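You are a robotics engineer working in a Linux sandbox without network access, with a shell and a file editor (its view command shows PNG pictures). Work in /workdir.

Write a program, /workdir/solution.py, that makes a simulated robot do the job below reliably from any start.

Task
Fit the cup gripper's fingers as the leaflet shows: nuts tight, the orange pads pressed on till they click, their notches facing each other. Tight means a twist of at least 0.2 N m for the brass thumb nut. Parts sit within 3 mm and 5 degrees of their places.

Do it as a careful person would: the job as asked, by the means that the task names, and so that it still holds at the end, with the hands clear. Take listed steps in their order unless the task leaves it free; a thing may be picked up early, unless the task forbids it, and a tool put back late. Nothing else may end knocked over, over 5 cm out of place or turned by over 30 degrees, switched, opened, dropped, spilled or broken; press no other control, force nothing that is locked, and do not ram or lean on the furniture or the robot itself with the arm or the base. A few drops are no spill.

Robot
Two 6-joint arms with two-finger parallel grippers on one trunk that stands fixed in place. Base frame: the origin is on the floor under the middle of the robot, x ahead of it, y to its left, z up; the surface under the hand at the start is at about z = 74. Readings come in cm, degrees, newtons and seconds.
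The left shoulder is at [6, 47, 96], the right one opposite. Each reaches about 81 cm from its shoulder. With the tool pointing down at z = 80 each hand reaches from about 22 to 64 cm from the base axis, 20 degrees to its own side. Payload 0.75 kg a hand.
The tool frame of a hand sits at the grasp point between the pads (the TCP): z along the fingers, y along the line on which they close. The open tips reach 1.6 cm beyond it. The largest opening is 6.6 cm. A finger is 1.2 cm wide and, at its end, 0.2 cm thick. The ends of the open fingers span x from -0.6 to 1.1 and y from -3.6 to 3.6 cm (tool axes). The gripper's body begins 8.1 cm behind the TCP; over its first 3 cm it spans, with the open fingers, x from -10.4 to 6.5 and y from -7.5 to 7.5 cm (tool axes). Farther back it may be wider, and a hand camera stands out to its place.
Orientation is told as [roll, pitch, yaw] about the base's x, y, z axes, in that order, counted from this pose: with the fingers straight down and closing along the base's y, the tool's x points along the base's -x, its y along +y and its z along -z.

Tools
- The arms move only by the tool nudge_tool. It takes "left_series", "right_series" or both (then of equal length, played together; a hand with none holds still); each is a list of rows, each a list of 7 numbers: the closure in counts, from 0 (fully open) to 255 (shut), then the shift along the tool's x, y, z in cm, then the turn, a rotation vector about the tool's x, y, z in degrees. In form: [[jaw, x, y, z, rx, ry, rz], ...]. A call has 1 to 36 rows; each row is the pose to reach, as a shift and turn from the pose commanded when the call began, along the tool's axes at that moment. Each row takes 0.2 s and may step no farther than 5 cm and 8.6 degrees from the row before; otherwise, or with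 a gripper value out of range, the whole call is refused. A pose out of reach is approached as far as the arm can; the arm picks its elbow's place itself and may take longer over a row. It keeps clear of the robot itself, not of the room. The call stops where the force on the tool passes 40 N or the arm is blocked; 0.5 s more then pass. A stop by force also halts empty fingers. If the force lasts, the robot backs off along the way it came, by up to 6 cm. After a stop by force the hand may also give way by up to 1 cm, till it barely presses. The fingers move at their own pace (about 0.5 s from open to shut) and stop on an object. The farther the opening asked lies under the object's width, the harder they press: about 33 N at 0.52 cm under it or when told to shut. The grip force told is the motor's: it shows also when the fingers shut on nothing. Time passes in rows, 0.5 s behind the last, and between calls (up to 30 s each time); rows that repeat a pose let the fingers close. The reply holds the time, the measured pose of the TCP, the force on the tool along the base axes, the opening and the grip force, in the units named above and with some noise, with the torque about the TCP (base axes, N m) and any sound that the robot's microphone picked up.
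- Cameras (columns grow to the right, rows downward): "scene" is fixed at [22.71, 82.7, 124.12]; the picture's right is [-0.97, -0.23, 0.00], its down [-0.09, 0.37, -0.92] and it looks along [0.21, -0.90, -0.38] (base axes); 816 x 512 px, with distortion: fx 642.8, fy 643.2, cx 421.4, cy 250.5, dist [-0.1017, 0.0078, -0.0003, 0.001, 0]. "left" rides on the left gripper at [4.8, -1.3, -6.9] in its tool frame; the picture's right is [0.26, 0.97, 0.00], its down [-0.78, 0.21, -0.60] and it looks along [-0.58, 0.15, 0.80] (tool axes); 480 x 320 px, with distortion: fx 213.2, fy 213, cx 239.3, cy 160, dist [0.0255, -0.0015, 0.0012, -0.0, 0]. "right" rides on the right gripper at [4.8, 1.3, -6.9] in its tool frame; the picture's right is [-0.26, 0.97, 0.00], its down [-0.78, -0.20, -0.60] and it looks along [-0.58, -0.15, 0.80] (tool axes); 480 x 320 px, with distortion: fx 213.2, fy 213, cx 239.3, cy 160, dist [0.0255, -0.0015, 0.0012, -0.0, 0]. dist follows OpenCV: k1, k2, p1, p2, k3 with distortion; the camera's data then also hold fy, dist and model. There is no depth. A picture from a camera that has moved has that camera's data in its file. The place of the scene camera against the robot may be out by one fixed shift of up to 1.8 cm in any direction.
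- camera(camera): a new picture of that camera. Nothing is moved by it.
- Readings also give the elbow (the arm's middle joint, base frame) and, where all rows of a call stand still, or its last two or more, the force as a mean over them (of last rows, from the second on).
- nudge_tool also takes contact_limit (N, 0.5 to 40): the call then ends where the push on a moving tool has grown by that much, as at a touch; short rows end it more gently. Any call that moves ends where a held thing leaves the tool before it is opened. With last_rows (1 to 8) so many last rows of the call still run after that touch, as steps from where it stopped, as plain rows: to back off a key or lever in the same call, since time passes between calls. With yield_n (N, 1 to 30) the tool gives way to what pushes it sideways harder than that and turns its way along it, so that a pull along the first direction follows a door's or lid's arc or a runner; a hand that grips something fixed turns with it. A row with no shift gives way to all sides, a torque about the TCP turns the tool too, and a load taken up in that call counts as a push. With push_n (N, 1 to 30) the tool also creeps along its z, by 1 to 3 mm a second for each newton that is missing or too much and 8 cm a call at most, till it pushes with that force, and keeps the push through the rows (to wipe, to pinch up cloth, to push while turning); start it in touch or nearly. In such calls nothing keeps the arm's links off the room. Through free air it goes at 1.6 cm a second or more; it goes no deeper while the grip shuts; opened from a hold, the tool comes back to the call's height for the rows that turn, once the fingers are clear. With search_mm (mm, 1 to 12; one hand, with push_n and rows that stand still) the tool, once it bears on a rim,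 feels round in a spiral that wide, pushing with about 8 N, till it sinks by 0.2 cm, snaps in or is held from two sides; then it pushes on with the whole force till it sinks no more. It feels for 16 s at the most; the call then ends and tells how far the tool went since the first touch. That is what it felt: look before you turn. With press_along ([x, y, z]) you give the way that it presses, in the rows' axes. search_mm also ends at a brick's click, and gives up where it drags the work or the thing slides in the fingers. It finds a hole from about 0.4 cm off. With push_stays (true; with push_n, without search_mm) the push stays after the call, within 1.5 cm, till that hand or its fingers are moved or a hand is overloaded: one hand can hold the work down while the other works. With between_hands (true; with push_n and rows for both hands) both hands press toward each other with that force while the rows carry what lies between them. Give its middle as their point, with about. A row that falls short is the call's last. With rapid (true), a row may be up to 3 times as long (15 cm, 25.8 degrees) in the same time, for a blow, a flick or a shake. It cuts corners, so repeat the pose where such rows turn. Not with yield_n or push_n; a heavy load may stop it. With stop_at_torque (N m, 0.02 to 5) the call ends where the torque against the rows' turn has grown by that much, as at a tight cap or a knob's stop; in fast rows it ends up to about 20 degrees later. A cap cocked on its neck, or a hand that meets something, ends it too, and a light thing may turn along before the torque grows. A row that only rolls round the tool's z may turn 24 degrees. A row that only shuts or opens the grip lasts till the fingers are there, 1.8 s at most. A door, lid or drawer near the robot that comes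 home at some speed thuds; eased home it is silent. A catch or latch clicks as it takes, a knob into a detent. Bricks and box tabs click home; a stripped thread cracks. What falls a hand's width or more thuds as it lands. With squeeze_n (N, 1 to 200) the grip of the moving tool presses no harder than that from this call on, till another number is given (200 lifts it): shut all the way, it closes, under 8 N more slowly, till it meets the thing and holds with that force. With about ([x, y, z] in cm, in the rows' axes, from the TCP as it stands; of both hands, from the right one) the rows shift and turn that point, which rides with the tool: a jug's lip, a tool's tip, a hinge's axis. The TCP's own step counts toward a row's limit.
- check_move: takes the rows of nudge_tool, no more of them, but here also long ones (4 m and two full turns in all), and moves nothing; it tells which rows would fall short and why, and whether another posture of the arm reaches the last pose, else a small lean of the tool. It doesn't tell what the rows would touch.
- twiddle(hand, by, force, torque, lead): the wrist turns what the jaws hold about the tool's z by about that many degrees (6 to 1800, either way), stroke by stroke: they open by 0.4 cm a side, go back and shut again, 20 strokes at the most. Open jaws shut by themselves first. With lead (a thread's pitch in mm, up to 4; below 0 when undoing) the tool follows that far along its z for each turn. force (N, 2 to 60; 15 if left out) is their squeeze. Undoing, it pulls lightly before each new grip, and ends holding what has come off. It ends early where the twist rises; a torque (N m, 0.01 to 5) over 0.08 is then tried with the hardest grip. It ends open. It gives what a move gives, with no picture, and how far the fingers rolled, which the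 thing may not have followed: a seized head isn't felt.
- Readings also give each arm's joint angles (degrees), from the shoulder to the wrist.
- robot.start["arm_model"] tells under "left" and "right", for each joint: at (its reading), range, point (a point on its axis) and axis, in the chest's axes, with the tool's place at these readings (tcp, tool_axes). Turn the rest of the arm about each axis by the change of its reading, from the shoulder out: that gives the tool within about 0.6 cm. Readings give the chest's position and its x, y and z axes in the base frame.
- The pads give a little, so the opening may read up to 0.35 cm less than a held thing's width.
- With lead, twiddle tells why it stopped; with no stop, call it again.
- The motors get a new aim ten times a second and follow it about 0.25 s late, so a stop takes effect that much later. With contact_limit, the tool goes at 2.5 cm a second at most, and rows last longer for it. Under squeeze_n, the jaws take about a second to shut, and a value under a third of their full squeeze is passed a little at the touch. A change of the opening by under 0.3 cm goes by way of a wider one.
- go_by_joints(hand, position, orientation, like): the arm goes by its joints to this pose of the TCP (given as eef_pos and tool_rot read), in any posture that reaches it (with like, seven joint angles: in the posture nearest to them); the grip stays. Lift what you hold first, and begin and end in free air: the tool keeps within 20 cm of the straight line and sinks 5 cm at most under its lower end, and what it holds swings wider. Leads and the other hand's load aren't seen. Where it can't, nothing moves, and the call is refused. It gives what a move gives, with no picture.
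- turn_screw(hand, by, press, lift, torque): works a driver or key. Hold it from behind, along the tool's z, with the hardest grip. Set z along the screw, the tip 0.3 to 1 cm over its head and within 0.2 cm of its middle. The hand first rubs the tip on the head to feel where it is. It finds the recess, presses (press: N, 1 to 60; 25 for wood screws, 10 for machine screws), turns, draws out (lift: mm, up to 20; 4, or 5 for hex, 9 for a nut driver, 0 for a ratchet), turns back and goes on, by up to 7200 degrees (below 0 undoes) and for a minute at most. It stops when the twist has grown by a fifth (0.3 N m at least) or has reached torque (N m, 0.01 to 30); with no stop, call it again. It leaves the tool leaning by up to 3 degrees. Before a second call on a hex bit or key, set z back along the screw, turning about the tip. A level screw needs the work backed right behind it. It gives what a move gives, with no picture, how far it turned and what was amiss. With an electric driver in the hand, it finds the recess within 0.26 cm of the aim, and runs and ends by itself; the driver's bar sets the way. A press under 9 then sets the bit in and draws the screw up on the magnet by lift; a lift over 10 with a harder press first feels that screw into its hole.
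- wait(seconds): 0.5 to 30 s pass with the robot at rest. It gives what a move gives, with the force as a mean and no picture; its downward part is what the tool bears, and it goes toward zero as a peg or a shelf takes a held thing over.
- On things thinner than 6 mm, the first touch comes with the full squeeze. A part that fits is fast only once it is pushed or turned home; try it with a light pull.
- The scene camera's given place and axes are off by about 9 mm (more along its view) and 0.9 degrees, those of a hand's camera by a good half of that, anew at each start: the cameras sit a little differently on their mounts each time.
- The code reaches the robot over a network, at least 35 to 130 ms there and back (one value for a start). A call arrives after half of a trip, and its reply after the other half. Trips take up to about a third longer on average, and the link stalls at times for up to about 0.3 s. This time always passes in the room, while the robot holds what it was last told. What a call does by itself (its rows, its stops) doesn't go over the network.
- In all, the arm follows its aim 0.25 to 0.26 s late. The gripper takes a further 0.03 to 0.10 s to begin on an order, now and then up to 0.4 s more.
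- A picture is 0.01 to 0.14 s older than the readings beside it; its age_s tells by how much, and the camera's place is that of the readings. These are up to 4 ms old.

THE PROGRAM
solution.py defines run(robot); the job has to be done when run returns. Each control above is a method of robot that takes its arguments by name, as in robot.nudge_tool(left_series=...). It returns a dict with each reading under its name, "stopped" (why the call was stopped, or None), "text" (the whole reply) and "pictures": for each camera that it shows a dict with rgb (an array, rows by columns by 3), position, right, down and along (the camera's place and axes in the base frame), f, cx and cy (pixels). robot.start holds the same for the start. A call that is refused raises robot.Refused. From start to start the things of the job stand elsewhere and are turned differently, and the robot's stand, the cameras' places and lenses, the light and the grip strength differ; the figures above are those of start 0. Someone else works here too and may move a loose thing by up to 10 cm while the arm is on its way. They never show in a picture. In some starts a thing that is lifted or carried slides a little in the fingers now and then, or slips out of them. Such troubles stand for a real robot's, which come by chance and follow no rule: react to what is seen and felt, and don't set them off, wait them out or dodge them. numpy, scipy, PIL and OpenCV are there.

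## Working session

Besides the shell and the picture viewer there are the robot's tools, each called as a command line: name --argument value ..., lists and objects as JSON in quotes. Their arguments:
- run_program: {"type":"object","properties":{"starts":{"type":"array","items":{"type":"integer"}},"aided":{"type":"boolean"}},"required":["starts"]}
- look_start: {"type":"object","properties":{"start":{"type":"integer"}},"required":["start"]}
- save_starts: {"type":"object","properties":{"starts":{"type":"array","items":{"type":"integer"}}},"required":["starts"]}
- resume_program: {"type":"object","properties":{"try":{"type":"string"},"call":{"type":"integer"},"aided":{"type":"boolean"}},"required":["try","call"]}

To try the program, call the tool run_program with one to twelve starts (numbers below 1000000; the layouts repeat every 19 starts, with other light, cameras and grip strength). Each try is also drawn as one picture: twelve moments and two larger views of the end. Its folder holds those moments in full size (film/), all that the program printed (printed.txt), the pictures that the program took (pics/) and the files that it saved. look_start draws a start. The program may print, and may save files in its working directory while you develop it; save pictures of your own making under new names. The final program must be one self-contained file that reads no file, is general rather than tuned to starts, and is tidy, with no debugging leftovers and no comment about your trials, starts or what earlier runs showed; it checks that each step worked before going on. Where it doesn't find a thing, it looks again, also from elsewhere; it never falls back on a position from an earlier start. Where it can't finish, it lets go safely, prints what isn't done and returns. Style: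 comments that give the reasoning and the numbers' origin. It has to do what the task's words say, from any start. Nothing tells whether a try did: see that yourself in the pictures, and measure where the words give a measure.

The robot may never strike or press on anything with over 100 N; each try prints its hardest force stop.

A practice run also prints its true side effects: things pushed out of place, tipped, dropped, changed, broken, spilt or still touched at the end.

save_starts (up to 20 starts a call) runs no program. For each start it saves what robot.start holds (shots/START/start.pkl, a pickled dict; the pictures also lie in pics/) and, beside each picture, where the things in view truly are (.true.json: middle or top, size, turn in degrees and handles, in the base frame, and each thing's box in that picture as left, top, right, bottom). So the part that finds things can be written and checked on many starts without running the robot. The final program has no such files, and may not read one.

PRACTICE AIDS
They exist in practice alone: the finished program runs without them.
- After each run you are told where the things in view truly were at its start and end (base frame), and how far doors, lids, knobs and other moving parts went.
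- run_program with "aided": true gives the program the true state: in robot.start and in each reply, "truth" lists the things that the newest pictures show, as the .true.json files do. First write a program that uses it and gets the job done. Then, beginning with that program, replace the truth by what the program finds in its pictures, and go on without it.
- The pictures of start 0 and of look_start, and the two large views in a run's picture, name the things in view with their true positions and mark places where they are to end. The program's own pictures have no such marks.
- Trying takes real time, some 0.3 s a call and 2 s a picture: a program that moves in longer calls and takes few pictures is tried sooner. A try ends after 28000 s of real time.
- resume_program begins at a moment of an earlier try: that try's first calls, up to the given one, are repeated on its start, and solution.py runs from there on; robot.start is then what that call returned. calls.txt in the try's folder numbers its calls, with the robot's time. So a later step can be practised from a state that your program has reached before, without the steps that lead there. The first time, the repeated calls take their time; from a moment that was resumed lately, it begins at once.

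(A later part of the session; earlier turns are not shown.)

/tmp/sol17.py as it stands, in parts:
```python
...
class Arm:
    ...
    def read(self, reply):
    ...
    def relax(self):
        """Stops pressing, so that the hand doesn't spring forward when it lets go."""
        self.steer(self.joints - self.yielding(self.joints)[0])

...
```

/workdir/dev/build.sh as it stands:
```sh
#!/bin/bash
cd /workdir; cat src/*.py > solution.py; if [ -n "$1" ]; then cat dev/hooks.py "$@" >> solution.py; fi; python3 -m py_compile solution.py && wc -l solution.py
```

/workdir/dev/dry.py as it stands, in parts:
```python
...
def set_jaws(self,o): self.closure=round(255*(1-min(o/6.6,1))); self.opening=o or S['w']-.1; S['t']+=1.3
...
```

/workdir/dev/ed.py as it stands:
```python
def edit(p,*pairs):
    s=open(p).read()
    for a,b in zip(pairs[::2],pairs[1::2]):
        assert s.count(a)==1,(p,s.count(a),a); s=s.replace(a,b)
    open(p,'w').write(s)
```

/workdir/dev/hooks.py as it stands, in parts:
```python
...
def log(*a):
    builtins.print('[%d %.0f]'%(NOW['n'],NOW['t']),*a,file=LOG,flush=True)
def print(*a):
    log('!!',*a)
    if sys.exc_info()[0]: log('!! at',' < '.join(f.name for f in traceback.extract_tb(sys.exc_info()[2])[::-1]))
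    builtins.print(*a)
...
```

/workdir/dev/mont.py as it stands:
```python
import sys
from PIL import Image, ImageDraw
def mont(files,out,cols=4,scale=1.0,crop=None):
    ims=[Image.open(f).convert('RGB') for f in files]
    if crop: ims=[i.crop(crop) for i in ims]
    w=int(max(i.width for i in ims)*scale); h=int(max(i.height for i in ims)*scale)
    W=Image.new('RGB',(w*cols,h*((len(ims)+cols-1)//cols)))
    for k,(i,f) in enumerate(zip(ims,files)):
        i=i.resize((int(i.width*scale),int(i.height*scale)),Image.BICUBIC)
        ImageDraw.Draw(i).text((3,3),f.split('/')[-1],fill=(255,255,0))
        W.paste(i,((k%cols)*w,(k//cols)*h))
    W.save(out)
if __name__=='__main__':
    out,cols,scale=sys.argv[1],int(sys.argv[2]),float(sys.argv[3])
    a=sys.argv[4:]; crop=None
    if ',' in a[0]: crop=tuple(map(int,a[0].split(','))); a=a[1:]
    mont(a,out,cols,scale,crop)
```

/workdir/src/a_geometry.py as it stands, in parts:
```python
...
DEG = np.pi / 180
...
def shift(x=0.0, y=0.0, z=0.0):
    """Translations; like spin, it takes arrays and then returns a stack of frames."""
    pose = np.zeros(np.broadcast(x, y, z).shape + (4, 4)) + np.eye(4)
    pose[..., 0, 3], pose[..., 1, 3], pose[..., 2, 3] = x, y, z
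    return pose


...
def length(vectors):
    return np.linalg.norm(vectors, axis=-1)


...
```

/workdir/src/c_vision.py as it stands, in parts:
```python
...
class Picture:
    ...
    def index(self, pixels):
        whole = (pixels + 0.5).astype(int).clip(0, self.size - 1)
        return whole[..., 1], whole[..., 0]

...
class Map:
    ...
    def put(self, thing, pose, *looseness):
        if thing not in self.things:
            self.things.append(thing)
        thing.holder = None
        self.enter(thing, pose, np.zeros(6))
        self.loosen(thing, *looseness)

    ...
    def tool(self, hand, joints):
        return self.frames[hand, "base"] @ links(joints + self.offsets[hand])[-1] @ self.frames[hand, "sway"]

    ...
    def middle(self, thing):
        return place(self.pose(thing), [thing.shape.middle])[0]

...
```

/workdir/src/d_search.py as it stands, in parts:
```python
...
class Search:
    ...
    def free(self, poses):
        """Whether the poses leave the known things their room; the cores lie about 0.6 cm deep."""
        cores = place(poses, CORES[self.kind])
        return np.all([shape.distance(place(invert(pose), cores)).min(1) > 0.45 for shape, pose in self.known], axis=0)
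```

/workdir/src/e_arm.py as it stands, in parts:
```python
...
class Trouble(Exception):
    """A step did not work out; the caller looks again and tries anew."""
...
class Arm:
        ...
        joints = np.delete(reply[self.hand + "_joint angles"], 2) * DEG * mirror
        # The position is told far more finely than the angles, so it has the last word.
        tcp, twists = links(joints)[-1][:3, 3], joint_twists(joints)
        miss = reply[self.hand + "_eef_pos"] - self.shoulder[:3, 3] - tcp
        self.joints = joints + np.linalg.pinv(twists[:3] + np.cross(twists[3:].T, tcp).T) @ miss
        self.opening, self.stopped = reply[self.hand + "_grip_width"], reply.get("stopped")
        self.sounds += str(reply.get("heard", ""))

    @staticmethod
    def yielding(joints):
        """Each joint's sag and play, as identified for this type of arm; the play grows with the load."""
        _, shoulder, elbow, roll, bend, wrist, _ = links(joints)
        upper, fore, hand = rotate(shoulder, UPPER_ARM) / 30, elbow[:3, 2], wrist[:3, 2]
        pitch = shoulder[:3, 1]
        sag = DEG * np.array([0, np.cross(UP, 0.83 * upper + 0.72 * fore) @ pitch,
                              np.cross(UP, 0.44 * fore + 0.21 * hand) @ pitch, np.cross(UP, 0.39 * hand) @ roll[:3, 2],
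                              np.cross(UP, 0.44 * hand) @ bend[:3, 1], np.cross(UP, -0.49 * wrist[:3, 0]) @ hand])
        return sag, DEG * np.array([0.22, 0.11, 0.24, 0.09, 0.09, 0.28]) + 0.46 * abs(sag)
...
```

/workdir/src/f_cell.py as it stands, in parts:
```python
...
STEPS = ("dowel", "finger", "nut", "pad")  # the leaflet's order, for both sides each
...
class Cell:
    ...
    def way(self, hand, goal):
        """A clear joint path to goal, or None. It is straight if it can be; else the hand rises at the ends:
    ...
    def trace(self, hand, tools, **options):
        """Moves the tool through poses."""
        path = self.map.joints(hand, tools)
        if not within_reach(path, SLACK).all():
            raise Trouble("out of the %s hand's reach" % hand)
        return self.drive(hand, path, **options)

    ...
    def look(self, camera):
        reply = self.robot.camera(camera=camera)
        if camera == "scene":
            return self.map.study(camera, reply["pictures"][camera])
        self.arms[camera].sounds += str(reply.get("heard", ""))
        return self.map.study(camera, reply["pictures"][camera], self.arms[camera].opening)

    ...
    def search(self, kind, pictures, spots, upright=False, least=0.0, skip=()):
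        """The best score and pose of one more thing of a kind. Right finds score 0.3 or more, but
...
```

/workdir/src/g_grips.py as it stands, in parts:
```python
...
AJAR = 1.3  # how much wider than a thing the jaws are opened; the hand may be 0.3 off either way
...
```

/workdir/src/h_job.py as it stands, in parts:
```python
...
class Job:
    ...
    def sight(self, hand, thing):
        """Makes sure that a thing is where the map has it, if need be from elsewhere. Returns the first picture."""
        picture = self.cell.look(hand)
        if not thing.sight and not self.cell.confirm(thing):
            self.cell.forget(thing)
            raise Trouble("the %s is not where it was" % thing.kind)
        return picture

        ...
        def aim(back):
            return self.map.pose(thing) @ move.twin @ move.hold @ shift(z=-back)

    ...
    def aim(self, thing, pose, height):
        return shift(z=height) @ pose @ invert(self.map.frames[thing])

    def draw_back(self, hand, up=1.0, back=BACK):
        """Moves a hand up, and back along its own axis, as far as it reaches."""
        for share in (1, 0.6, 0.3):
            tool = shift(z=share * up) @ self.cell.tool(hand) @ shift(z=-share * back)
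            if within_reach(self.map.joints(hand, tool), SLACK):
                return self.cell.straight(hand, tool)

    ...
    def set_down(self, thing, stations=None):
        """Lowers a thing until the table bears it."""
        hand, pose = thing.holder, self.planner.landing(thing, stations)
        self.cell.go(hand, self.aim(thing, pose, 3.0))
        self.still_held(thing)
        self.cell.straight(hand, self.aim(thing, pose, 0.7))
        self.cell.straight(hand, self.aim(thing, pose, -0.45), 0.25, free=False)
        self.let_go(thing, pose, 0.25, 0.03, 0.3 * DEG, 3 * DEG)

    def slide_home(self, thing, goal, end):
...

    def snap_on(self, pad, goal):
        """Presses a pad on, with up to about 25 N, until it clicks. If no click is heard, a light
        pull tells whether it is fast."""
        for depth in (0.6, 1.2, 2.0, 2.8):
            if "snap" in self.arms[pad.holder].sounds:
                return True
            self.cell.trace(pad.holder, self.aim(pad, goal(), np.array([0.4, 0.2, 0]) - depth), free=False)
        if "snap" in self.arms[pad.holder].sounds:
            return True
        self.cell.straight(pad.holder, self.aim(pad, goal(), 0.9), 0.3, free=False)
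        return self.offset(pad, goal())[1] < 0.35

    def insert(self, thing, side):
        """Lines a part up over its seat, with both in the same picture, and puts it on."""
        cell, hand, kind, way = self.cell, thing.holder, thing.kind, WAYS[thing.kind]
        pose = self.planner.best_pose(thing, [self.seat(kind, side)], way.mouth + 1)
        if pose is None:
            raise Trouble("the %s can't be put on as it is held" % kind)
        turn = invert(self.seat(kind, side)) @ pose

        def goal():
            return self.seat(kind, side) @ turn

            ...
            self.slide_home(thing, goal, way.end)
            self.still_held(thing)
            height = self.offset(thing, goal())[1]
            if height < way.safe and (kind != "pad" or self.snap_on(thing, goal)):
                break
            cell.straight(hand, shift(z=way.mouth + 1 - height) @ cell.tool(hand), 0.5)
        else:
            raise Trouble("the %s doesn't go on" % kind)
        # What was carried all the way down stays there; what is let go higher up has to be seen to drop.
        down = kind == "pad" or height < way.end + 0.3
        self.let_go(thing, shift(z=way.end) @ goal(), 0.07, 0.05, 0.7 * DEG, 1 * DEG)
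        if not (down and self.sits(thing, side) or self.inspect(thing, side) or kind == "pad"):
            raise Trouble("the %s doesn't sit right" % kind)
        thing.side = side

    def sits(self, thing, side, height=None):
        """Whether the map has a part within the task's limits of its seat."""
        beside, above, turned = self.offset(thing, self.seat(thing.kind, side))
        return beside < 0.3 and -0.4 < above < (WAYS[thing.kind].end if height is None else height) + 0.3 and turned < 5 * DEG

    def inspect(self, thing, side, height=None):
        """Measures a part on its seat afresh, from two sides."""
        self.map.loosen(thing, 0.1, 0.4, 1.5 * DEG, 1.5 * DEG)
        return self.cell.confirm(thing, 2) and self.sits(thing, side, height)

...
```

```bash
cd /workdir; awk '{n=substr($1,2)+0} n>=384 && n<=395' runs/028_start47/log.txt | sed -E 's/ +/ /g' | cut -c1-190; python3 dev/mont.py /tmp/m.jpg 3 0.5 $(ls runs/028_start47/fit_3{8[5-9],9[0-4]}*.jpg 2>/dev/null)
```

```text
[384 654] pic r bo:178/0.82/0.4/1.4 NU:103/0.84/1.8/0.2
[385 656] nudge r 4 [39.81, -16.23, 76.29] F [-1.8, -2.1, 2.1] M [-0.04, 0.06, 0.0] w 4.02
[386 656] pic r bo:130/0.80/0.4/1.7 NU:118/0.85/0.6/0.5
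[387 657] nudge r 1 [39.58, -16.55, 75.97] F [3.0, 2.7, -1.8] M [-0.01, 0.07, -0.04] w 4.02
[388 657] pic r bo:127/0.80/0.3/0.9 NU:120/0.79/0.4/0.5 NU:119/0.78/10.0/0.3
[389 659] nudge r 2 [39.47, -16.62, 76.01] F [1.0, 1.1, 0.3] M [0.0, -0.07, -0.04] w 2.54
[390 660] nudge r 3 [39.62, -16.49, 78.48] F [2.5, 2.1, -3.8] M [0.02, -0.03, 0.03] w 2.54
[391 661] nudge r 3 [39.31, -16.86, 81.28] F [1.0, 1.3, -2.9] M [0.0, -0.07, 0.01] w 2.63
[392 661] pic r bo:225/0.64/0.5/0.7 bl:20/0.15/0.2/0.3 NU:115/0.04/1.9/0.6 NU:86/0.34/9.1/3.7 NU:80/0.10/11.2/2.8
[392 661] held nut right [ 39.64 -16.95 80.08] [ 0.4 -0.2 -113.4] in hand [ 0.11 -0. 1.21] [-0.12 0. -0.99]
[393 661] pic r bo:231/0.20/0.2/0.3 bo:226/0.20/10.3/3.9 NU:94/0.25/12.2/2.7 NU:91/0.14/15.1/1.3 NU:89/0.13/16.5/3.2
[393 661] held nut right [ 39.67 -16.94 80.14] [ 0.3 -0.1 -113.5] in hand [ 0.11 -0. 1.21] [-0.12 0. -0.99]
[393 661] !! Trying again, since the nut is not in the fingers as it was
[393 661] !! at check_hold < pick < g < advance < g < work
[394 669] nudge r 3 [39.46, -16.81, 81.51] F [0.6, -0.3, 0.6] M [-0.03, 0.02, 0.04] w 0.0 stopped in row 1 (right hand): the held thing left the tool; the commanded pose is now the measured 
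[394 669] !! Trying again, since stopped in row 1 (right hand): the held thing left the tool; the commanded pose is now the measured one
[394 669] !! at drive < trace < straight < draw_back < lift < free_hands < work
[394 669] = forget nut right [ 39.82 -16.85 80.31] [ 0.4 0.2 -113.4]
[395 670] nudge r 1 [39.45, -16.82, 81.51] F [0.0, -0.6, -0.8] M [0.03, -0.05, 0.02] w 0.0
```

```bash
cd /workdir; python3 - <<'EOF'
import glob,re
for f in sorted(glob.glob('runs/0[12]*/log.txt')):
    L=open(f).read().split('\n'); cur=None; out=[]
    for l in L:
        if '= insert pad' in l: cur=[]
        m=re.search(r'heard:? (.*)',l)
        if m:
            if cur is None: out.append('OTHER:'+m[1][:20])
            else: cur.append(m[1][:12].strip())
        if '= inserted pad' in l:
            m=re.search(r'TRUE \[\S+ \S+ (\S+)\]',l); out.append('+'.join(cur)+':'+(m[1] if m else '?')); cur=None
    if out: print(f[5:16].replace('_start','s').strip('/lo'),' '.join(out),end=' | ')
EOF
```

```text
015s13 OTHER:snap | 016s13 OTHER:thud | 017s10 snap:92.1 snap:92.1 | 017s13 OTHER:thud | 017s3 snap stops s:92.1 snap stops s+pop stops so:92.1 | 019s1 snap:92.1 | 019s13 snap:92.1 snap:92.1 | 019s14 snap:92.1 snap:92.1 | 019s17 snap:92.1 snap:92.1 | 019s3 snap:92.1 snap:92.1 | 019s5 snap:92.1 snap:92.1 | 019s6 snap+pop:92.1 snap:92.1 | 019s9 snap:92.1 snap:92.1 | 024s0 snap:92.1 snap:92.1 | 024s11 snap:92.1 snap:92.1 | 024s12 snap:92.1 snap:92.1 | 024s15 snap:92.1 snap+pop:92.1 | 024s2 snap:92.1 snap:92.1 | 024s4 snap:92.1 snap:92.1 | 024s7 snap+pop:92.2 snap+pop:92.2 | 024s8 snap:92.1 snap:92.1 | 025s15 snap stops s:92.1 | 025s2 snap:92.1 snap:92.1 | 025s8 snap:92.1 snap:92.1 | 026s20 OTHER:thud OTHER:thud | 026s22 OTHER:thud | 026s25 OTHER:thud OTHER:thud | 026s28 OTHER:thud, thud |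 026s32 OTHER:thud OTHER:thud | 026s35 OTHER:thud, thud, thud OTHER:thud | 026s37 OTHER:thud, thud snap:92.1 snap:92.1 | 027s43 snap:92.1 snap:92.1 | 027s48 snap:92.1 snap:92.1 | 027s54 snap:92.1 snap+pop:92.1 | 027s55 snap:92.1 snap:92.1 | 028s39 snap:92.1 snap:92.1 | 028s41 snap:92.1 snap+pop:92.2 | 028s44 snap:92.1 snap:92.1 | 028s47 snap+pop:92.2 snap:92.1 | 028s50 snap:92.1 snap:92.1 | 028s51 snap:92.1 snap:92.1 | 028s52 snap:92.1 snap:92.1 | 028s56 snap:92.1 snap:92.1 | 
```

```bash
cd /workdir; for d in 028_start41:492:500 028_start47:578:586 027_start54:660:668; do IFS=: read r a b <<< "$d"; awk -v a=$a -v b=$b '{n=substr($1,2)+0} n>=a && n<=b' runs/$r/log.txt | grep -v "pic " | sed -E 's/ +/ /g' | cut -c1-150; echo; done; python3 - <<'EOF'
import pickle
R=pickle.load(open('/workdir/runs/028_start41/rec.pkl','rb'))
print(R[497][2]['text'][-400:] if 'truth' not in R[497][2]['text'] else [l for l in R[497][2]['text'].split('\n') if 'heard' in l]); print(R[497][1])
EOF
```

```text
[492 826] held pad right [50.52 -4.91 94.12] [ -0.4 -0.6 -90.1] TRUE [50.4, -5.3, 94.2] -90.0 0 in hand [-0.03 -0. 1.22] [-0.39 0. -0.92]
[492 826] slide from [0.05 2.13 0.27]
[493 827] nudge r 3 [50.26, -5.79, 94.23] F [8.6, 7.2, 0.7] M [-0.08, 0.04, -0.02] w 3.38
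[494 828] nudge r 3 [50.3, -5.79, 93.49] F [9.4, 7.0, 0.7] M [-0.07, 0.07, -0.03] w 3.38
[495 830] nudge r 3 [50.31, -5.73, 93.11] F [-2.5, -2.9, 4.1] M [-0.09, 0.04, -0.01] w 3.38
[495 830] slid to [0.07 0.14 0.23]
[496 830] held pad right [50.48 -4.83 92.11] [ -0.3 -0.2 -90. ] TRUE [50.4, -5.2, 92.2] -90.0 0 in hand [-0.04 -0. 1.23] [-0.39 0. -0.92]
[497 831] nudge r 3 [50.33, -5.73, 93.03] F [2.0, 1.0, 11.1] M [-0.2, 0.31, 0.11] w 3.38 heard: snap
[498 832] nudge r 1 [50.3, -5.75, 93.13] F [-4.2, -3.1, -0.9] M [0.04, -0.03, -0.04] w 3.38 heard: pop
[499 834] nudge r 2 [50.23, -5.83, 93.26] F [-6.1, -3.9, -0.9] M [0.04, -0.07, -0.02] w 4.77
[500 835] nudge r 6 [50.03, -7.61, 99.01] F [0.1, 0.5, -3.0] M [-0.05, -0.06, 0.0] w 4.77

[578 958] held pad right [50.9 0.95 93.63] [ 0.2 0.2 89.7] TRUE [50.3, 1.2, 93.6] 90.0 0 in hand [-0.35 -0.01 1.42] [ 0.6 -0. -0.8]
[578 958] slide from [0.06 1.63 0.18]
[579 960] nudge r 3 [50.53, 0.5, 94.56] F [7.5, 4.7, 1.9] M [-0.19, 0.11, -0.02] w 3.36
[580 961] nudge r 3 [50.55, 0.5, 94.54] F [0.8, -1.9, 8.7] M [-0.23, 0.17, 0.01] w 3.36
[581 966] nudge r 25 [50.49, 0.46, 93.86] F [-1.8, -1.4, -2.5] M [0.07, -0.01, -0.02] w 3.36
[582 968] nudge r 3 [50.54, 0.46, 93.44] F [0.3, -1.6, 6.8] M [-0.09, -0.14, -0.08] w 3.35 heard: snap
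[582 968] slid to [0.03 0.09 0.57]
[583 968] held pad right [50.88 0.99 92.11] [ 0.1 -0.3 90.2] TRUE [50.3, 1.3, 92.1] 91.0 1 in hand [-0.35 -0.01 1.41] [ 0.6 -0.01 -0.8 ]
[584 969] nudge r 1 [50.52, 0.47, 93.46] F [-8.3, -5.5, -6.5] M [-0.09, -0.16, -0.23] w 3.35
[585 970] nudge r 2 [50.54, 0.51, 93.62] F [0.3, -0.2, -1.0] M [-0.04, 0.07, 0.01] w 4.64 heard: pop
[586 972] nudge r 6 [50.52, -2.38, 98.55] F [8.2, 5.8, 0.8] M [-0.03, -0.08, 0.0] w 4.64

[660 1207] nudge l 1 [55.36, 7.7, 94.71] F [1.2, -1.9, 2.1] M [-0.01, 0.01, -0.1] w 3.36
[661 1207] held pad left [55.27 6.16 93.85] [ 0.1 0.1 89.6] TRUE [55.3, 6.3, 93.8] 90.0 0 in hand [0.49 0. 1.41] [ 0.62 -0. -0.79]
[661 1207] slide from [0.09 1.85 0.28]
[662 1209] nudge l 3 [55.45, 7.62, 94.17] F [-0.5, 1.2, 3.8] M [0.07, 0.13, -0.06] w 3.36
[663 1210] nudge l 3 [55.39, 7.57, 93.29] F [0.0, -0.9, 2.1] M [-0.01, 0.15, -0.02] w 3.36
[664 1211] nudge l 3 [55.37, 7.61, 92.99] F [2.4, 0.7, 9.8] M [0.31, 0.16, -0.1] w 3.36 heard: snap
[664 1211] slid to [0.14 0.16 0.71]
[665 1211] held pad left [55.26 6.04 92.15] [ 0.3 0.9 90. ] TRUE [55.3, 6.2, 92.1] 90.0 0 in hand [ 0.49 -0. 1.42] [ 0.62 -0. -0.79]
[666 1213] nudge l 1 [55.38, 7.58, 93.01] F [1.2, -0.4, 0.9] M [0.02, 0.05, -0.05] w 3.36 heard: pop
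[667 1215] nudge l 2 [55.39, 7.53, 92.99] F [-0.9, 0.2, 0.7] M [0.05, -0.01, -0.01] w 4.74
[668 1217] nudge l 6 [55.42, 10.73, 97.5] F [-0.4, -0.4, -2.5] M [-0.05, -0.03, -0.01] w 4.74

.6, 88.9]
right_ft_force: [-4.2, -3.1, -0.9]
right_moment: [0.04, -0.03, -0.04]
right_grip_width: 3.38
right_grasp_force: 21.8
right_joint angles: [37.2, 46.9, 0.0, 43.9, 18.0, 76.9, -54.1]
right_elbow: [26.48, -31.28, 111.77]
right joints allow a turn about the tool's z of: [230.0, -120.0]
chest position: [0.0, -0.0, 96.0]
chest axes: [[1.0, 0.0, 0.0], [0.0, 1.0, 0.0], [0.0, 0.0, 1.0]]
heard: pop
{'right_series': [[255, -0.9331, 0.063, -1.602, 0.8992, -0.9629, -0.4753]]}
```

```bash
cd /workdir; cat > dev/x11.py <<'EOF'
# experiment: what makes a clicked pad pop; nuts are skipped
STEPS_=STEPS
_adv=Job.advance
def adv(j,kind):
    if kind=='nut': j.done+= [('nut',1),('nut',-1)]
    else: _adv(j,kind)
Job.advance=adv
_snap=Job.snap_on
def zt(j,p): return [t['centre'][2] for t in NOW['truth'] if t['name']=='finger pad' and length(j.map.middle(p)-t['centre'])<2]
def snap(j,pad,goal):
    h=pad.holder; arm=j.arms[h]; r=_snap(j,pad,goal); log('= X first',arm.sounds)
    for rep in range(3):
        arm.sounds=''; arm.relax(); j.cell.look(h); log('= X relaxed',arm.sounds,zt(j,pad))
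        base=j.map.tool(h,arm.joints)
        for up in np.arange(.2,3,.2):
            if 'pop' in arm.sounds: break
            j.cell.trace(h,shift(z=[up])@base,free=False)
            if length(j.cell.tool(h)[:3,3]-base[:3,3])>.7: break
        j.cell.look(h); log('= X pulled %.1f'%up,arm.sounds,zt(j,pad),'rose %.2f'%(j.cell.tool(h)[2,3]-base[2,3]),REC[-2][2][h+'_ft_force']); arm.sounds=''
        for d in np.arange(0,3,.3):
            j.cell.trace(h,j.aim(pad,goal(),np.array([-d])),free=False)
            if 'snap' in arm.sounds: break
        j.cell.look(h); log('= X pressed %.1f'%d,arm.sounds,zt(j,pad),REC[-2][2][h+'_ft_force'])
    arm.sounds=''; j.cell.trace(h,j.aim(pad,goal(),np.array([-1.2])),free=False); arm.set_jaws(arm.opening+AJAR); j.cell.look(h); log('= X opened pressing',arm.sounds,zt(j,pad))
    return True
Job.snap_on=snap
def let_go(self, thing, pose, *looseness):
    hand, arm = thing.holder, self.arms[thing.holder]
    if not arm.closure<255: arm.relax(); arm.set_jaws(arm.opening + AJAR)
    self.map.put(thing, pose, *looseness); self.draw_back(hand); self.sight(hand, thing)
Job.let_go=let_go
EOF
dev/build.sh dev/x11.py
```

```text
2134 solution.py
```

run_program --starts '[41,47,51]' --aided true

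```text
start 41: the program ran to its end; ended at 394 s after 288 calls; force stops 0; side effects: gp pad0 is still touched; picture: runs/029_start41/film.png
truly, at the start (base frame, cm): steel dowel middle [43.5, -15.0, 76.2], turned -140.0 degrees; gripper finger middle [45.8, -33.4, 78.0], turned -29.0 degrees; steel dowel middle [59.6, 26.3, 76.2], turned -134.0 degrees; gripper finger middle [35.6, -20.2, 78.0], turned 1.0 degrees; brass thumb nut middle [34.5, -11.7, 74.8], turned 47.0 degrees; finger pad middle [36.2, 4.7, 75.5], turned -119.0 degrees; brass thumb nut middle [27.6, -12.0, 74.8], turned -100.0 degrees; finger pad middle [39.0, 10.9, 75.5], turned 139.0 degrees; dowel block middle [46.8, 19.5, 75.1], turned -90.0 degrees
truly, at the end (base frame, cm): steel dowel middle [50.4, -8.2, 84.6], turned -146.0 degrees; gripper finger middle [50.5, -9.5, 88.3], turned -91.0 degrees; steel dowel middle [50.3, 4.2, 84.6], turned -145.0 degrees; gripper finger middle [50.3, 5.7, 88.0], turned 91.0 degrees; brass thumb nut middle [34.5, -11.7, 74.8], turned 47.0 degrees; finger pad middle [50.7, -4.7, 92.6], turned -91.0 degrees; brass thumb nut middle [27.6, -12.0, 74.8], turned -100.0 degrees; finger pad middle [50.4, 1.1, 92.1], turned 91.0 degrees; leaflet middle [75.7, -11.8, 87.3], turned -96.0 degrees; dowel block middle [46.8, 19.5, 75.1], turned -90.0 degrees
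(h); log('= X pulled %.1f'%up,arm.sounds,zt(j,pad),'rose %.2f'%(j.cell.tool(h)[2,3]-base[2,3]),REC[-2][2][h+'_ft_force']); arm.sounds=''
                                                                                                              ~~~~~~~~~~^^^^^^^^^^^^^^^
KeyError: 'right_ft_force'

start 47: the program ran to its end; ended at 471 s after 334 calls; force stops 0; side effects: none; picture: runs/029_start47/film.png
truly, at the start (base frame, cm): steel dowel middle [37.8, -11.3, 76.2], turned -139.0 degrees; gripper finger middle [62.0, -16.0, 78.0], turned -22.0 degrees; steel dowel middle [37.0, 26.6, 76.2], turned -7.0 degrees; gripper finger middle [30.3, -0.7, 78.0], turned -54.0 degrees; brass thumb nut middle [41.8, -10.1, 74.8], turned 13.0 degrees; finger pad middle [34.8, -32.5, 75.5], turned 172.0 degrees; brass thumb nut middle [41.6, -22.6, 74.8], turned 156.0 degrees; finger pad middle [29.9, 10.5, 75.5], turned -163.0 degrees; dowel block middle [46.8, 19.5, 75.1], turned -90.0 degrees; leaflet middle [66.9, 10.3, 87.3], turned -89.0 degrees
truly, at the end (base frame, cm): steel dowel middle [50.3, -8.2, 84.6], turned -146.0 degrees; gripper finger middle [50.3, -9.7, 88.0], turned -90.0 degrees; steel dowel middle [50.3, 4.2, 84.6], turned 124.0 degrees; gripper finger middle [50.3, 5.8, 88.0], turned 90.0 degrees; brass thumb nut middle [41.8, -10.1, 74.8], turned 13.0 degrees; finger pad middle [50.3, 1.2, 92.1], turned 90.0 degrees; brass thumb nut middle [41.6, -22.6, 74.8], turned 156.0 degrees; finger pad middle [50.3, -5.2, 92.1], turned -90.0 degrees; scrap tray middle [46.3, -58.0, 75.6], turned -90.0 degrees
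Done: dowels and fingers seated, nuts tightened, pads clicked on.

start 51: the program ran to its end; ended at 438 s after 326 calls; force stops 0; side effects: none; picture: runs/029_start51/film.png
truly, at the start (base frame, cm): steel dowel middle [54.0, 15.4, 76.2], turned 136.0 degrees; gripper finger middle [40.6, -33.0, 78.0], turned 147.0 degrees; steel dowel middle [26.0, 7.0, 76.2], turned -50.0 degrees; gripper finger middle [34.8, 9.3, 78.0], turned -156.0 degrees; brass thumb nut middle [34.5, -20.9, 74.8], turned -19.0 degrees; finger pad middle [35.6, -13.1, 75.5], turned -124.0 degrees; brass thumb nut middle [24.4, 11.8, 74.8], turned 88.0 degrees; finger pad middle [30.6, 25.3, 75.5], turned 7.0 degrees; dowel block middle [41.8, 19.5, 75.1], turned -90.0 degrees; leaflet middle [67.7, -12.7, 87.3], turned -95.0 degrees
truly, at the end (base frame, cm): steel dowel middle [45.3, 4.2, 84.6], turned 124.0 degrees; gripper finger middle [45.3, -9.7, 88.0], turned -91.0 degrees; gripper finger middle [45.4, 5.7, 88.0], turned 91.0 degrees; brass thumb nut middle [34.5, -20.9, 74.8], turned -19.0 degrees; finger pad middle [45.4, -5.2, 92.1], turned -90.0 degrees; brass thumb nut middle [24.4, 11.8, 74.8], turned 88.0 degrees; finger pad middle [45.4, 1.2, 92.1], turned 91.0 degrees; scrap tray middle [41.3, -58.0, 75.6], turned -90.0 degrees
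Trying again, since something may have been moved
Done: dowels and fingers seated, nuts tightened, pads clicked on.
```

```bash
cd /workdir; for s in 41 47 51; do grep "= X" runs/029_start$s/log.txt | sed -E 's/^\[[0-9 ]+\] = X //' | tr '\n' ';' | cut -c1-1500; echo; echo; done
```

```text
first snap;relaxed  [92.1];pulled 0.8 pop [92.6] rose 0.50 [8.5, -5.6, -0.9];pressed 0.6 snap [92.1] [0.3, 0.7, 5.6];relaxed  [92.1];pulled 1.2  [92.9] rose 0.79 [3.2, -0.5, -4.1];pressed 2.7  [92.1] [-3.3, 4.4, 17.6];relaxed  [92.1];pulled 0.8 pop [93.1] rose 0.94 [-1.1, 1.8, -2.7];pressed 0.6 snap [92.1] [-2.0, -0.1, 5.9];opened pressing  [92.1];first snap;relaxed  [92.1];pulled 0.8  [92.9] rose 0.74 [-0.3, -0.9, -3.9];pressed 2.7  [92.1] [0.1, -2.1, 19.8];relaxed  [92.1];pulled 0.8  [92.9] rose 0.74 [-1.1, -0.9, -3.7];pressed 2.7  [92.1] [-1.8, -3.3, 19.6];relaxed pop [92.5];    j.cell.look(h); log('= X pulled %.1f'%up,arm.sounds,zt(j,pad),'rose %.2f'%(j.cell.tool(h)[2,3]-base[2,3]),REC[-2][2][h+'_ft_force']); arm.sounds='';


first snap;relaxed  [92.1];pulled 0.4 pop [92.1] rose 0.02 [3.3, 2.9, -1.8];pressed 0.6 snap [92.1] [-7.4, -7.2, 2.6];relaxed  [92.1];pulled 1.2  [92.9] rose 0.77 [-0.3, 0.2, -4.4];pressed 2.7  [92.1] [-2.8, -7.2, 18.7];relaxed  [92.1];pulled 1.2  [93.0] rose 0.75 [5.2, 3.8, -3.5];pressed 2.7  [92.1] [-4.3, -8.4, 19.5];opened pressing  [92.1];first snap;relaxed  [92.1];pulled 0.2  [93.0] rose 0.67 [-6.4, -4.2, -3.3];pressed 2.7  [92.1] [-0.5, -1.1, 16.8];relaxed  [92.1];pulled 0.6  [92.9] rose 0.73 [-1.1, -1.3, -4.3];pressed 2.7  [92.1] [-1.3, -4.4, 19.2];relaxed  [92.1];pulled 0.8  [92.9] rose 0.84 [3.4, 2.5, -2.4];pressed 2.7  [92.1] [-2.8, -0.6, 17.3];opened pressing  [92.1];


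first snap;relaxed  [92.1];pulled 0.8 pop [92.7] rose 0.58 [-1.5, 2.5, -3.0];pressed 0.0 snap [92.1] [2.5, -2.3, 3.1];relaxed  [92.1];pulled 1.0  [93.1] rose 0.94 [-1.1, 1.4, -4.5];pressed 2.7  [92.1] [-3.5, 4.4, 21.1];relaxed  [92.1];pulled 1.2  [93.0] rose 0.88 [1.2, -0.4, -4.3];pressed 2.7  [92.1] [-1.6, 4.5, 20.2];opened pressing  [92.1];first snap;relaxed  [92.1];pulled 1.2  [92.9] rose 0.82 [-0.2, -0.8, -4.5];pressed 2.7  [92.1] [-2.7, -5.8, 22.8];relaxed  [92.1];pulled 1.0  [92.9] rose 0.77 [-1.1, -0.7, -4.0];pressed 2.7  [92.1] [-3.3, -4.3, 22.8];relaxed  [92.1];pulled 1.4  [92.9] rose 0.81 [0.6, -0.3, -5.3];pressed 2.7  [92.1] [-3.3, -3.1, 23.3];opened pressing  [92.1];
```

```bash
cd /workdir; python3 - <<'EOF'
exec(open('dev/ed.py').read())
s=open('src/h_job.py').read()
a=s.index("    def snap_on(self"); b=s.index("    def insert(self")
s=s[:a]+'''    def snap_on(self, pad, goal):
        """Presses a pad on, with 7 to 22 N, until it clicks."""
        for depth in (0.9, 1.5, 2.1, 2.8):
            self.cell.trace(pad.holder, self.aim(pad, goal(), np.array([0.4, 0.2, 0]) - depth), free=False)
            if self.arms[pad.holder].heard_click():
                return True
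        return False

'''+s[b:]
open('src/h_job.py','w').write(s)
edit('src/h_job.py','''        hand, arm = thing.holder, self.arms[thing.holder]
        arm.relax()
        arm.set_jaws(arm.opening + AJAR)
        self.map.put''','''        hand, arm = thing.holder, self.arms[thing.holder]
        arm.set_jaws(arm.opening + AJAR)
        self.map.put''',
'''0.25, free=False)
        self.let_go(''','''0.25, free=False)
        self.arms[hand].relax()
        self.let_go(''',
'''        # What was carried all the way down stays there; what is let go higher up has to be seen to drop.
        down = kind == "pad" or height < way.end + 0.3
        self.let_go(thing, shift(z=way.end) @ goal(), 0.07, 0.05, 0.7 * DEG, 1 * DEG)
        if not (down and self.sits(thing, side) or self.inspect(thing, side) or kind == "pad"):
            raise Trouble("the %s doesn't sit right" % kind)
''','''        if kind != "pad":  # a pad's catch opens at the least pull, so the jaws leave it while they still press
            self.arms[hand].relax()
        self.let_go(thing, shift(z=way.end) @ goal(), 0.07, 0.05, 0.7 * DEG, 1 * DEG)
        if kind == "pad":
            if not self.arms[hand].heard_click():
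                raise Trouble("the pad has come loose again")
        # What was carried all the way down stays there; what is let go higher up has to be seen to drop.
        elif not (height < way.end + 0.3 and self.sits(thing, side) or self.inspect(thing, side)):
            raise Trouble("the %s doesn't sit right" % kind)
''')
edit('src/e_arm.py','''    @staticmethod
    def yielding(''','''    def heard_click(self):
        """Whether a catch has snapped in, and has not popped open again since."""
        return self.sounds.rfind("snap") > self.sounds.rfind("pop")

    @staticmethod
    def yielding(''')
EOF
cat > dev/t_tq.py <<'EOF'
import sys,glob,pickle,numpy as np
for d in sorted(sum([glob.glob('/workdir/runs/%s_*'%a) for a in sys.argv[1:]],[])):
    R=pickle.load(open(d+'/rec.pkl','rb')); G=max(o[h+'_grasp_force'] for n,k,o in R for h in('left','right') if h+'_grasp_force' in o); out=[]; free=[]; last=None
    for i,(n,k,o) in enumerate(R):
        if 'stop_at_torque' in k:
            h='left' if 'left_series' in k else 'right'; m=o[h+'_moment'][2]; tq=k['stop_at_torque']
            if tq==.15 and not o['stopped']:
                if last!=.15 or not free: free=[]; out.append('|')
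                free.append(m)
            else:
                if last==.15 and tq==.15: out.append('free %.2f'%np.median(free))
                out.append('%.2f%s'%(m,'T' if o['stopped'] else ''))
            last=tq
    print(d.split('_')[-1],'%.0fN'%G,' '.join(out))
EOF
python3 dev/t_tq.py 027 028
```

```text
start43 32N | free 0.07 0.02T 0.33 0.37 0.43 0.36 -0.29T | free 0.08 -0.38T 0.17 0.20 0.18 0.18 -0.20T
start48 24N | free 0.07 -0.23T 0.14 0.40 0.39 0.42 -0.05T | free 0.08 -0.33T 0.21 0.20 0.17 0.20 -0.15T
start54 34N | free 0.07 -0.21T -0.38T 0.30 -0.25T 0.28 -0.32T | free 0.08 -0.24T 0.17 -0.14T 0.15 -0.09T -0.22T
start55 34N | free 0.07 -0.27T -0.22T 0.30 -0.12T 0.33 -0.30T | free 0.08 -0.27T 0.33 -0.17T -0.22T -0.20T -0.16T
start39 33N | free 0.07 -0.08T -0.08T 0.56 0.41 0.43 -0.07T | free 0.08 -0.40T 0.25 0.30 0.29 0.26 -0.24T
start41 23N | free 0.08 -0.23T 0.07 0.04 0.10 0.13 -0.08T | free 0.08 -0.27T 0.25 0.29 0.31 0.31 -0.06T
start44 27N | free 0.09 -0.22T 0.23 0.09 0.14 0.12 -0.22T | free 0.08 -0.42T 0.40 0.44 0.37 0.44 -0.30T
start47 27N | free 0.08 -0.35T 0.15 0.22 0.11 0.18 -0.21T | free 0.07 -0.21T 0.33 0.42 0.44 0.43 -0.30T
start50 34N | free 0.07 -0.34T 0.27 -0.15T -0.17T -0.17T -0.26T | free 0.07 -0.12T 0.30 -0.18T -0.13T -0.18T -0.33T
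start51 29N | free 0.06 -0.32T 0.32 0.26 0.30 0.31 -0.13T | free 0.09 -0.33T 0.06 0.09 0.13 0.13 -0.26T
start52 34N | free 0.08 -0.22T 0.18 0.22 0.24 0.26 -0.31T | free 0.07 -0.38T 0.37 0.35 0.34 0.28 -0.27T
start56 28N | free 0.08 -0.21T 0.44 0.38 -0.27T 0.55 -0.05T | free 0.07 -0.28T 0.33 0.37 0.29 0.37 0.31 -0.25T
```

```bash
cd /workdir; cat > dev/t_over.py <<'EOF'
import sys,glob,re,pickle,numpy as np
rows=[]
for d in sorted(sum([glob.glob('/workdir/runs/%s_*'%a) for a in sys.argv[1:]],[])):
    try: R=pickle.load(open(d+'/rec.pkl','rb'))
    except Exception: continue
    y0=None; st=[]
    for l in open(d+'/log.txt'):
        m=re.search(r'= inserted nut.*TRUE \[[^]]*\] (\S+)',l)
        if m: y0=float(m[1]); st=[]
        m=re.search(r'= swing \w+ lean (\d+)',l)
        if m: lean=int(m[1])
        m=re.search(r'^\[(\d+).*stroke ([\d.]+) (True|False) (\d+) deg \[\(([\d.]+), (-?[\d.]+)\)',l)
        if m and y0 is not None and (m[2]!='0.15' or m[3]=='True'):
            n=int(m[1]); G=max(o[h+'_grasp_force'] for _,k,o in R[n-5:n] for h in('left','right') if h+'_grasp_force' in o)
            st.append('%s%.0f'%({'0.15':'s','0.4':'','0.2':'t'}[m[2]]+('!' if m[3]=='True' and m[2]=='0.4' else ''),-((float(m[6])-y0+180)%360-180)))
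        if '= tightened' in l and st: rows.append((G,d.split('_')[-1][5:],lean,' '.join(st))); y0=None
for r in sorted(rows): print('%.0fN s%s L%d %s'%r,end=' | ')
EOF
python3 dev/t_over.py 019 024 027 028
```

```text
22N s41 L0 s31 31 32 32 32 t32 | 22N s41 L23 s10 15 15 15 15 t15 | 23N s48 L30 s65 70 71 72 72 t72 | 23N s48 L0 s16 16 16 16 16 t16 | 24N s7 L38 s13 19 19 19 20 t20 | 24N s7 L23 s12 18 18 19 19 t19 | 26N s47 L0 s66 76 77 78 78 t78 | 26N s47 L15 s14 19 19 19 19 t19 | 26N s44 L15 s18 21 22 22 22 t22 | 26N s44 L30 s22 32 32 32 32 t32 | 27N s15 L15 s15 20 20 20 20 t20 | 27N s56 L30 s9 19 19 !19 20 t20 | 27N s56 L15 s12 21 21 22 22 t22 t22 | 27N s15 L0 s68 77 77 78 78 t78 | 28N s8 L30 s35 !46 46 !46 !47 t47 | 28N s51 L0 s71 76 77 77 77 t77 | 28N s8 L23 s10 !20 21 21 22 t22 | 28N s51 L0 s15 19 19 20 20 t20 | 29N s11 L38 s14 20 20 21 21 t21 | 30N s11 L0 s18 20 21 21 21 t21 | 30N s2 L0 s13 19 19 19 20 t20 | 30N s2 L0 s15 18 19 19 19 t19 | 31N s43 L45 s10 20 21 21 21 t21 | 32N s43 L0 s18 18 19 19 19 t19 | 32N s39 L0 s20 20 20 20 21 t21 | 32N s39 L30 s26 !36 37 37 37 t37 | 32N s4 L38 s16 20 20 21 21 t21 | 32N s0 L23 s47 53 54 54 55 t55 | 33N s4 L8 s9 18 19 19 19 t19 | 33N s12 L0 s14 19 20 20 20 t20 | 33N s50 L0 s13 21 !21 !21 !21 t21 | 33N s0 L0 s10 20 20 21 21 t21 | 33N s50 L0 s1 18 !22 !22 !23 t23 | 33N s54 L23 s38 50 !50 50 !51 t51 | 33N s55 L8 s11 !21 22 !22 22 t22 | 33N s52 L45 s9 31 31 31 31 t31 | 33N s12 L0 s14 19 19 20 20 t20 | 33N s54 L38 s9 !23 23 !24 24 t24 | 33N s55 L0 s11 22 !23 !23 !23 t23 | 34N s52 L15 s31 34 34 35 35 t35 | 
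```

```bash
cd /workdir; dev/build.sh dev/none.py
```

```text
2108 solution.py
```

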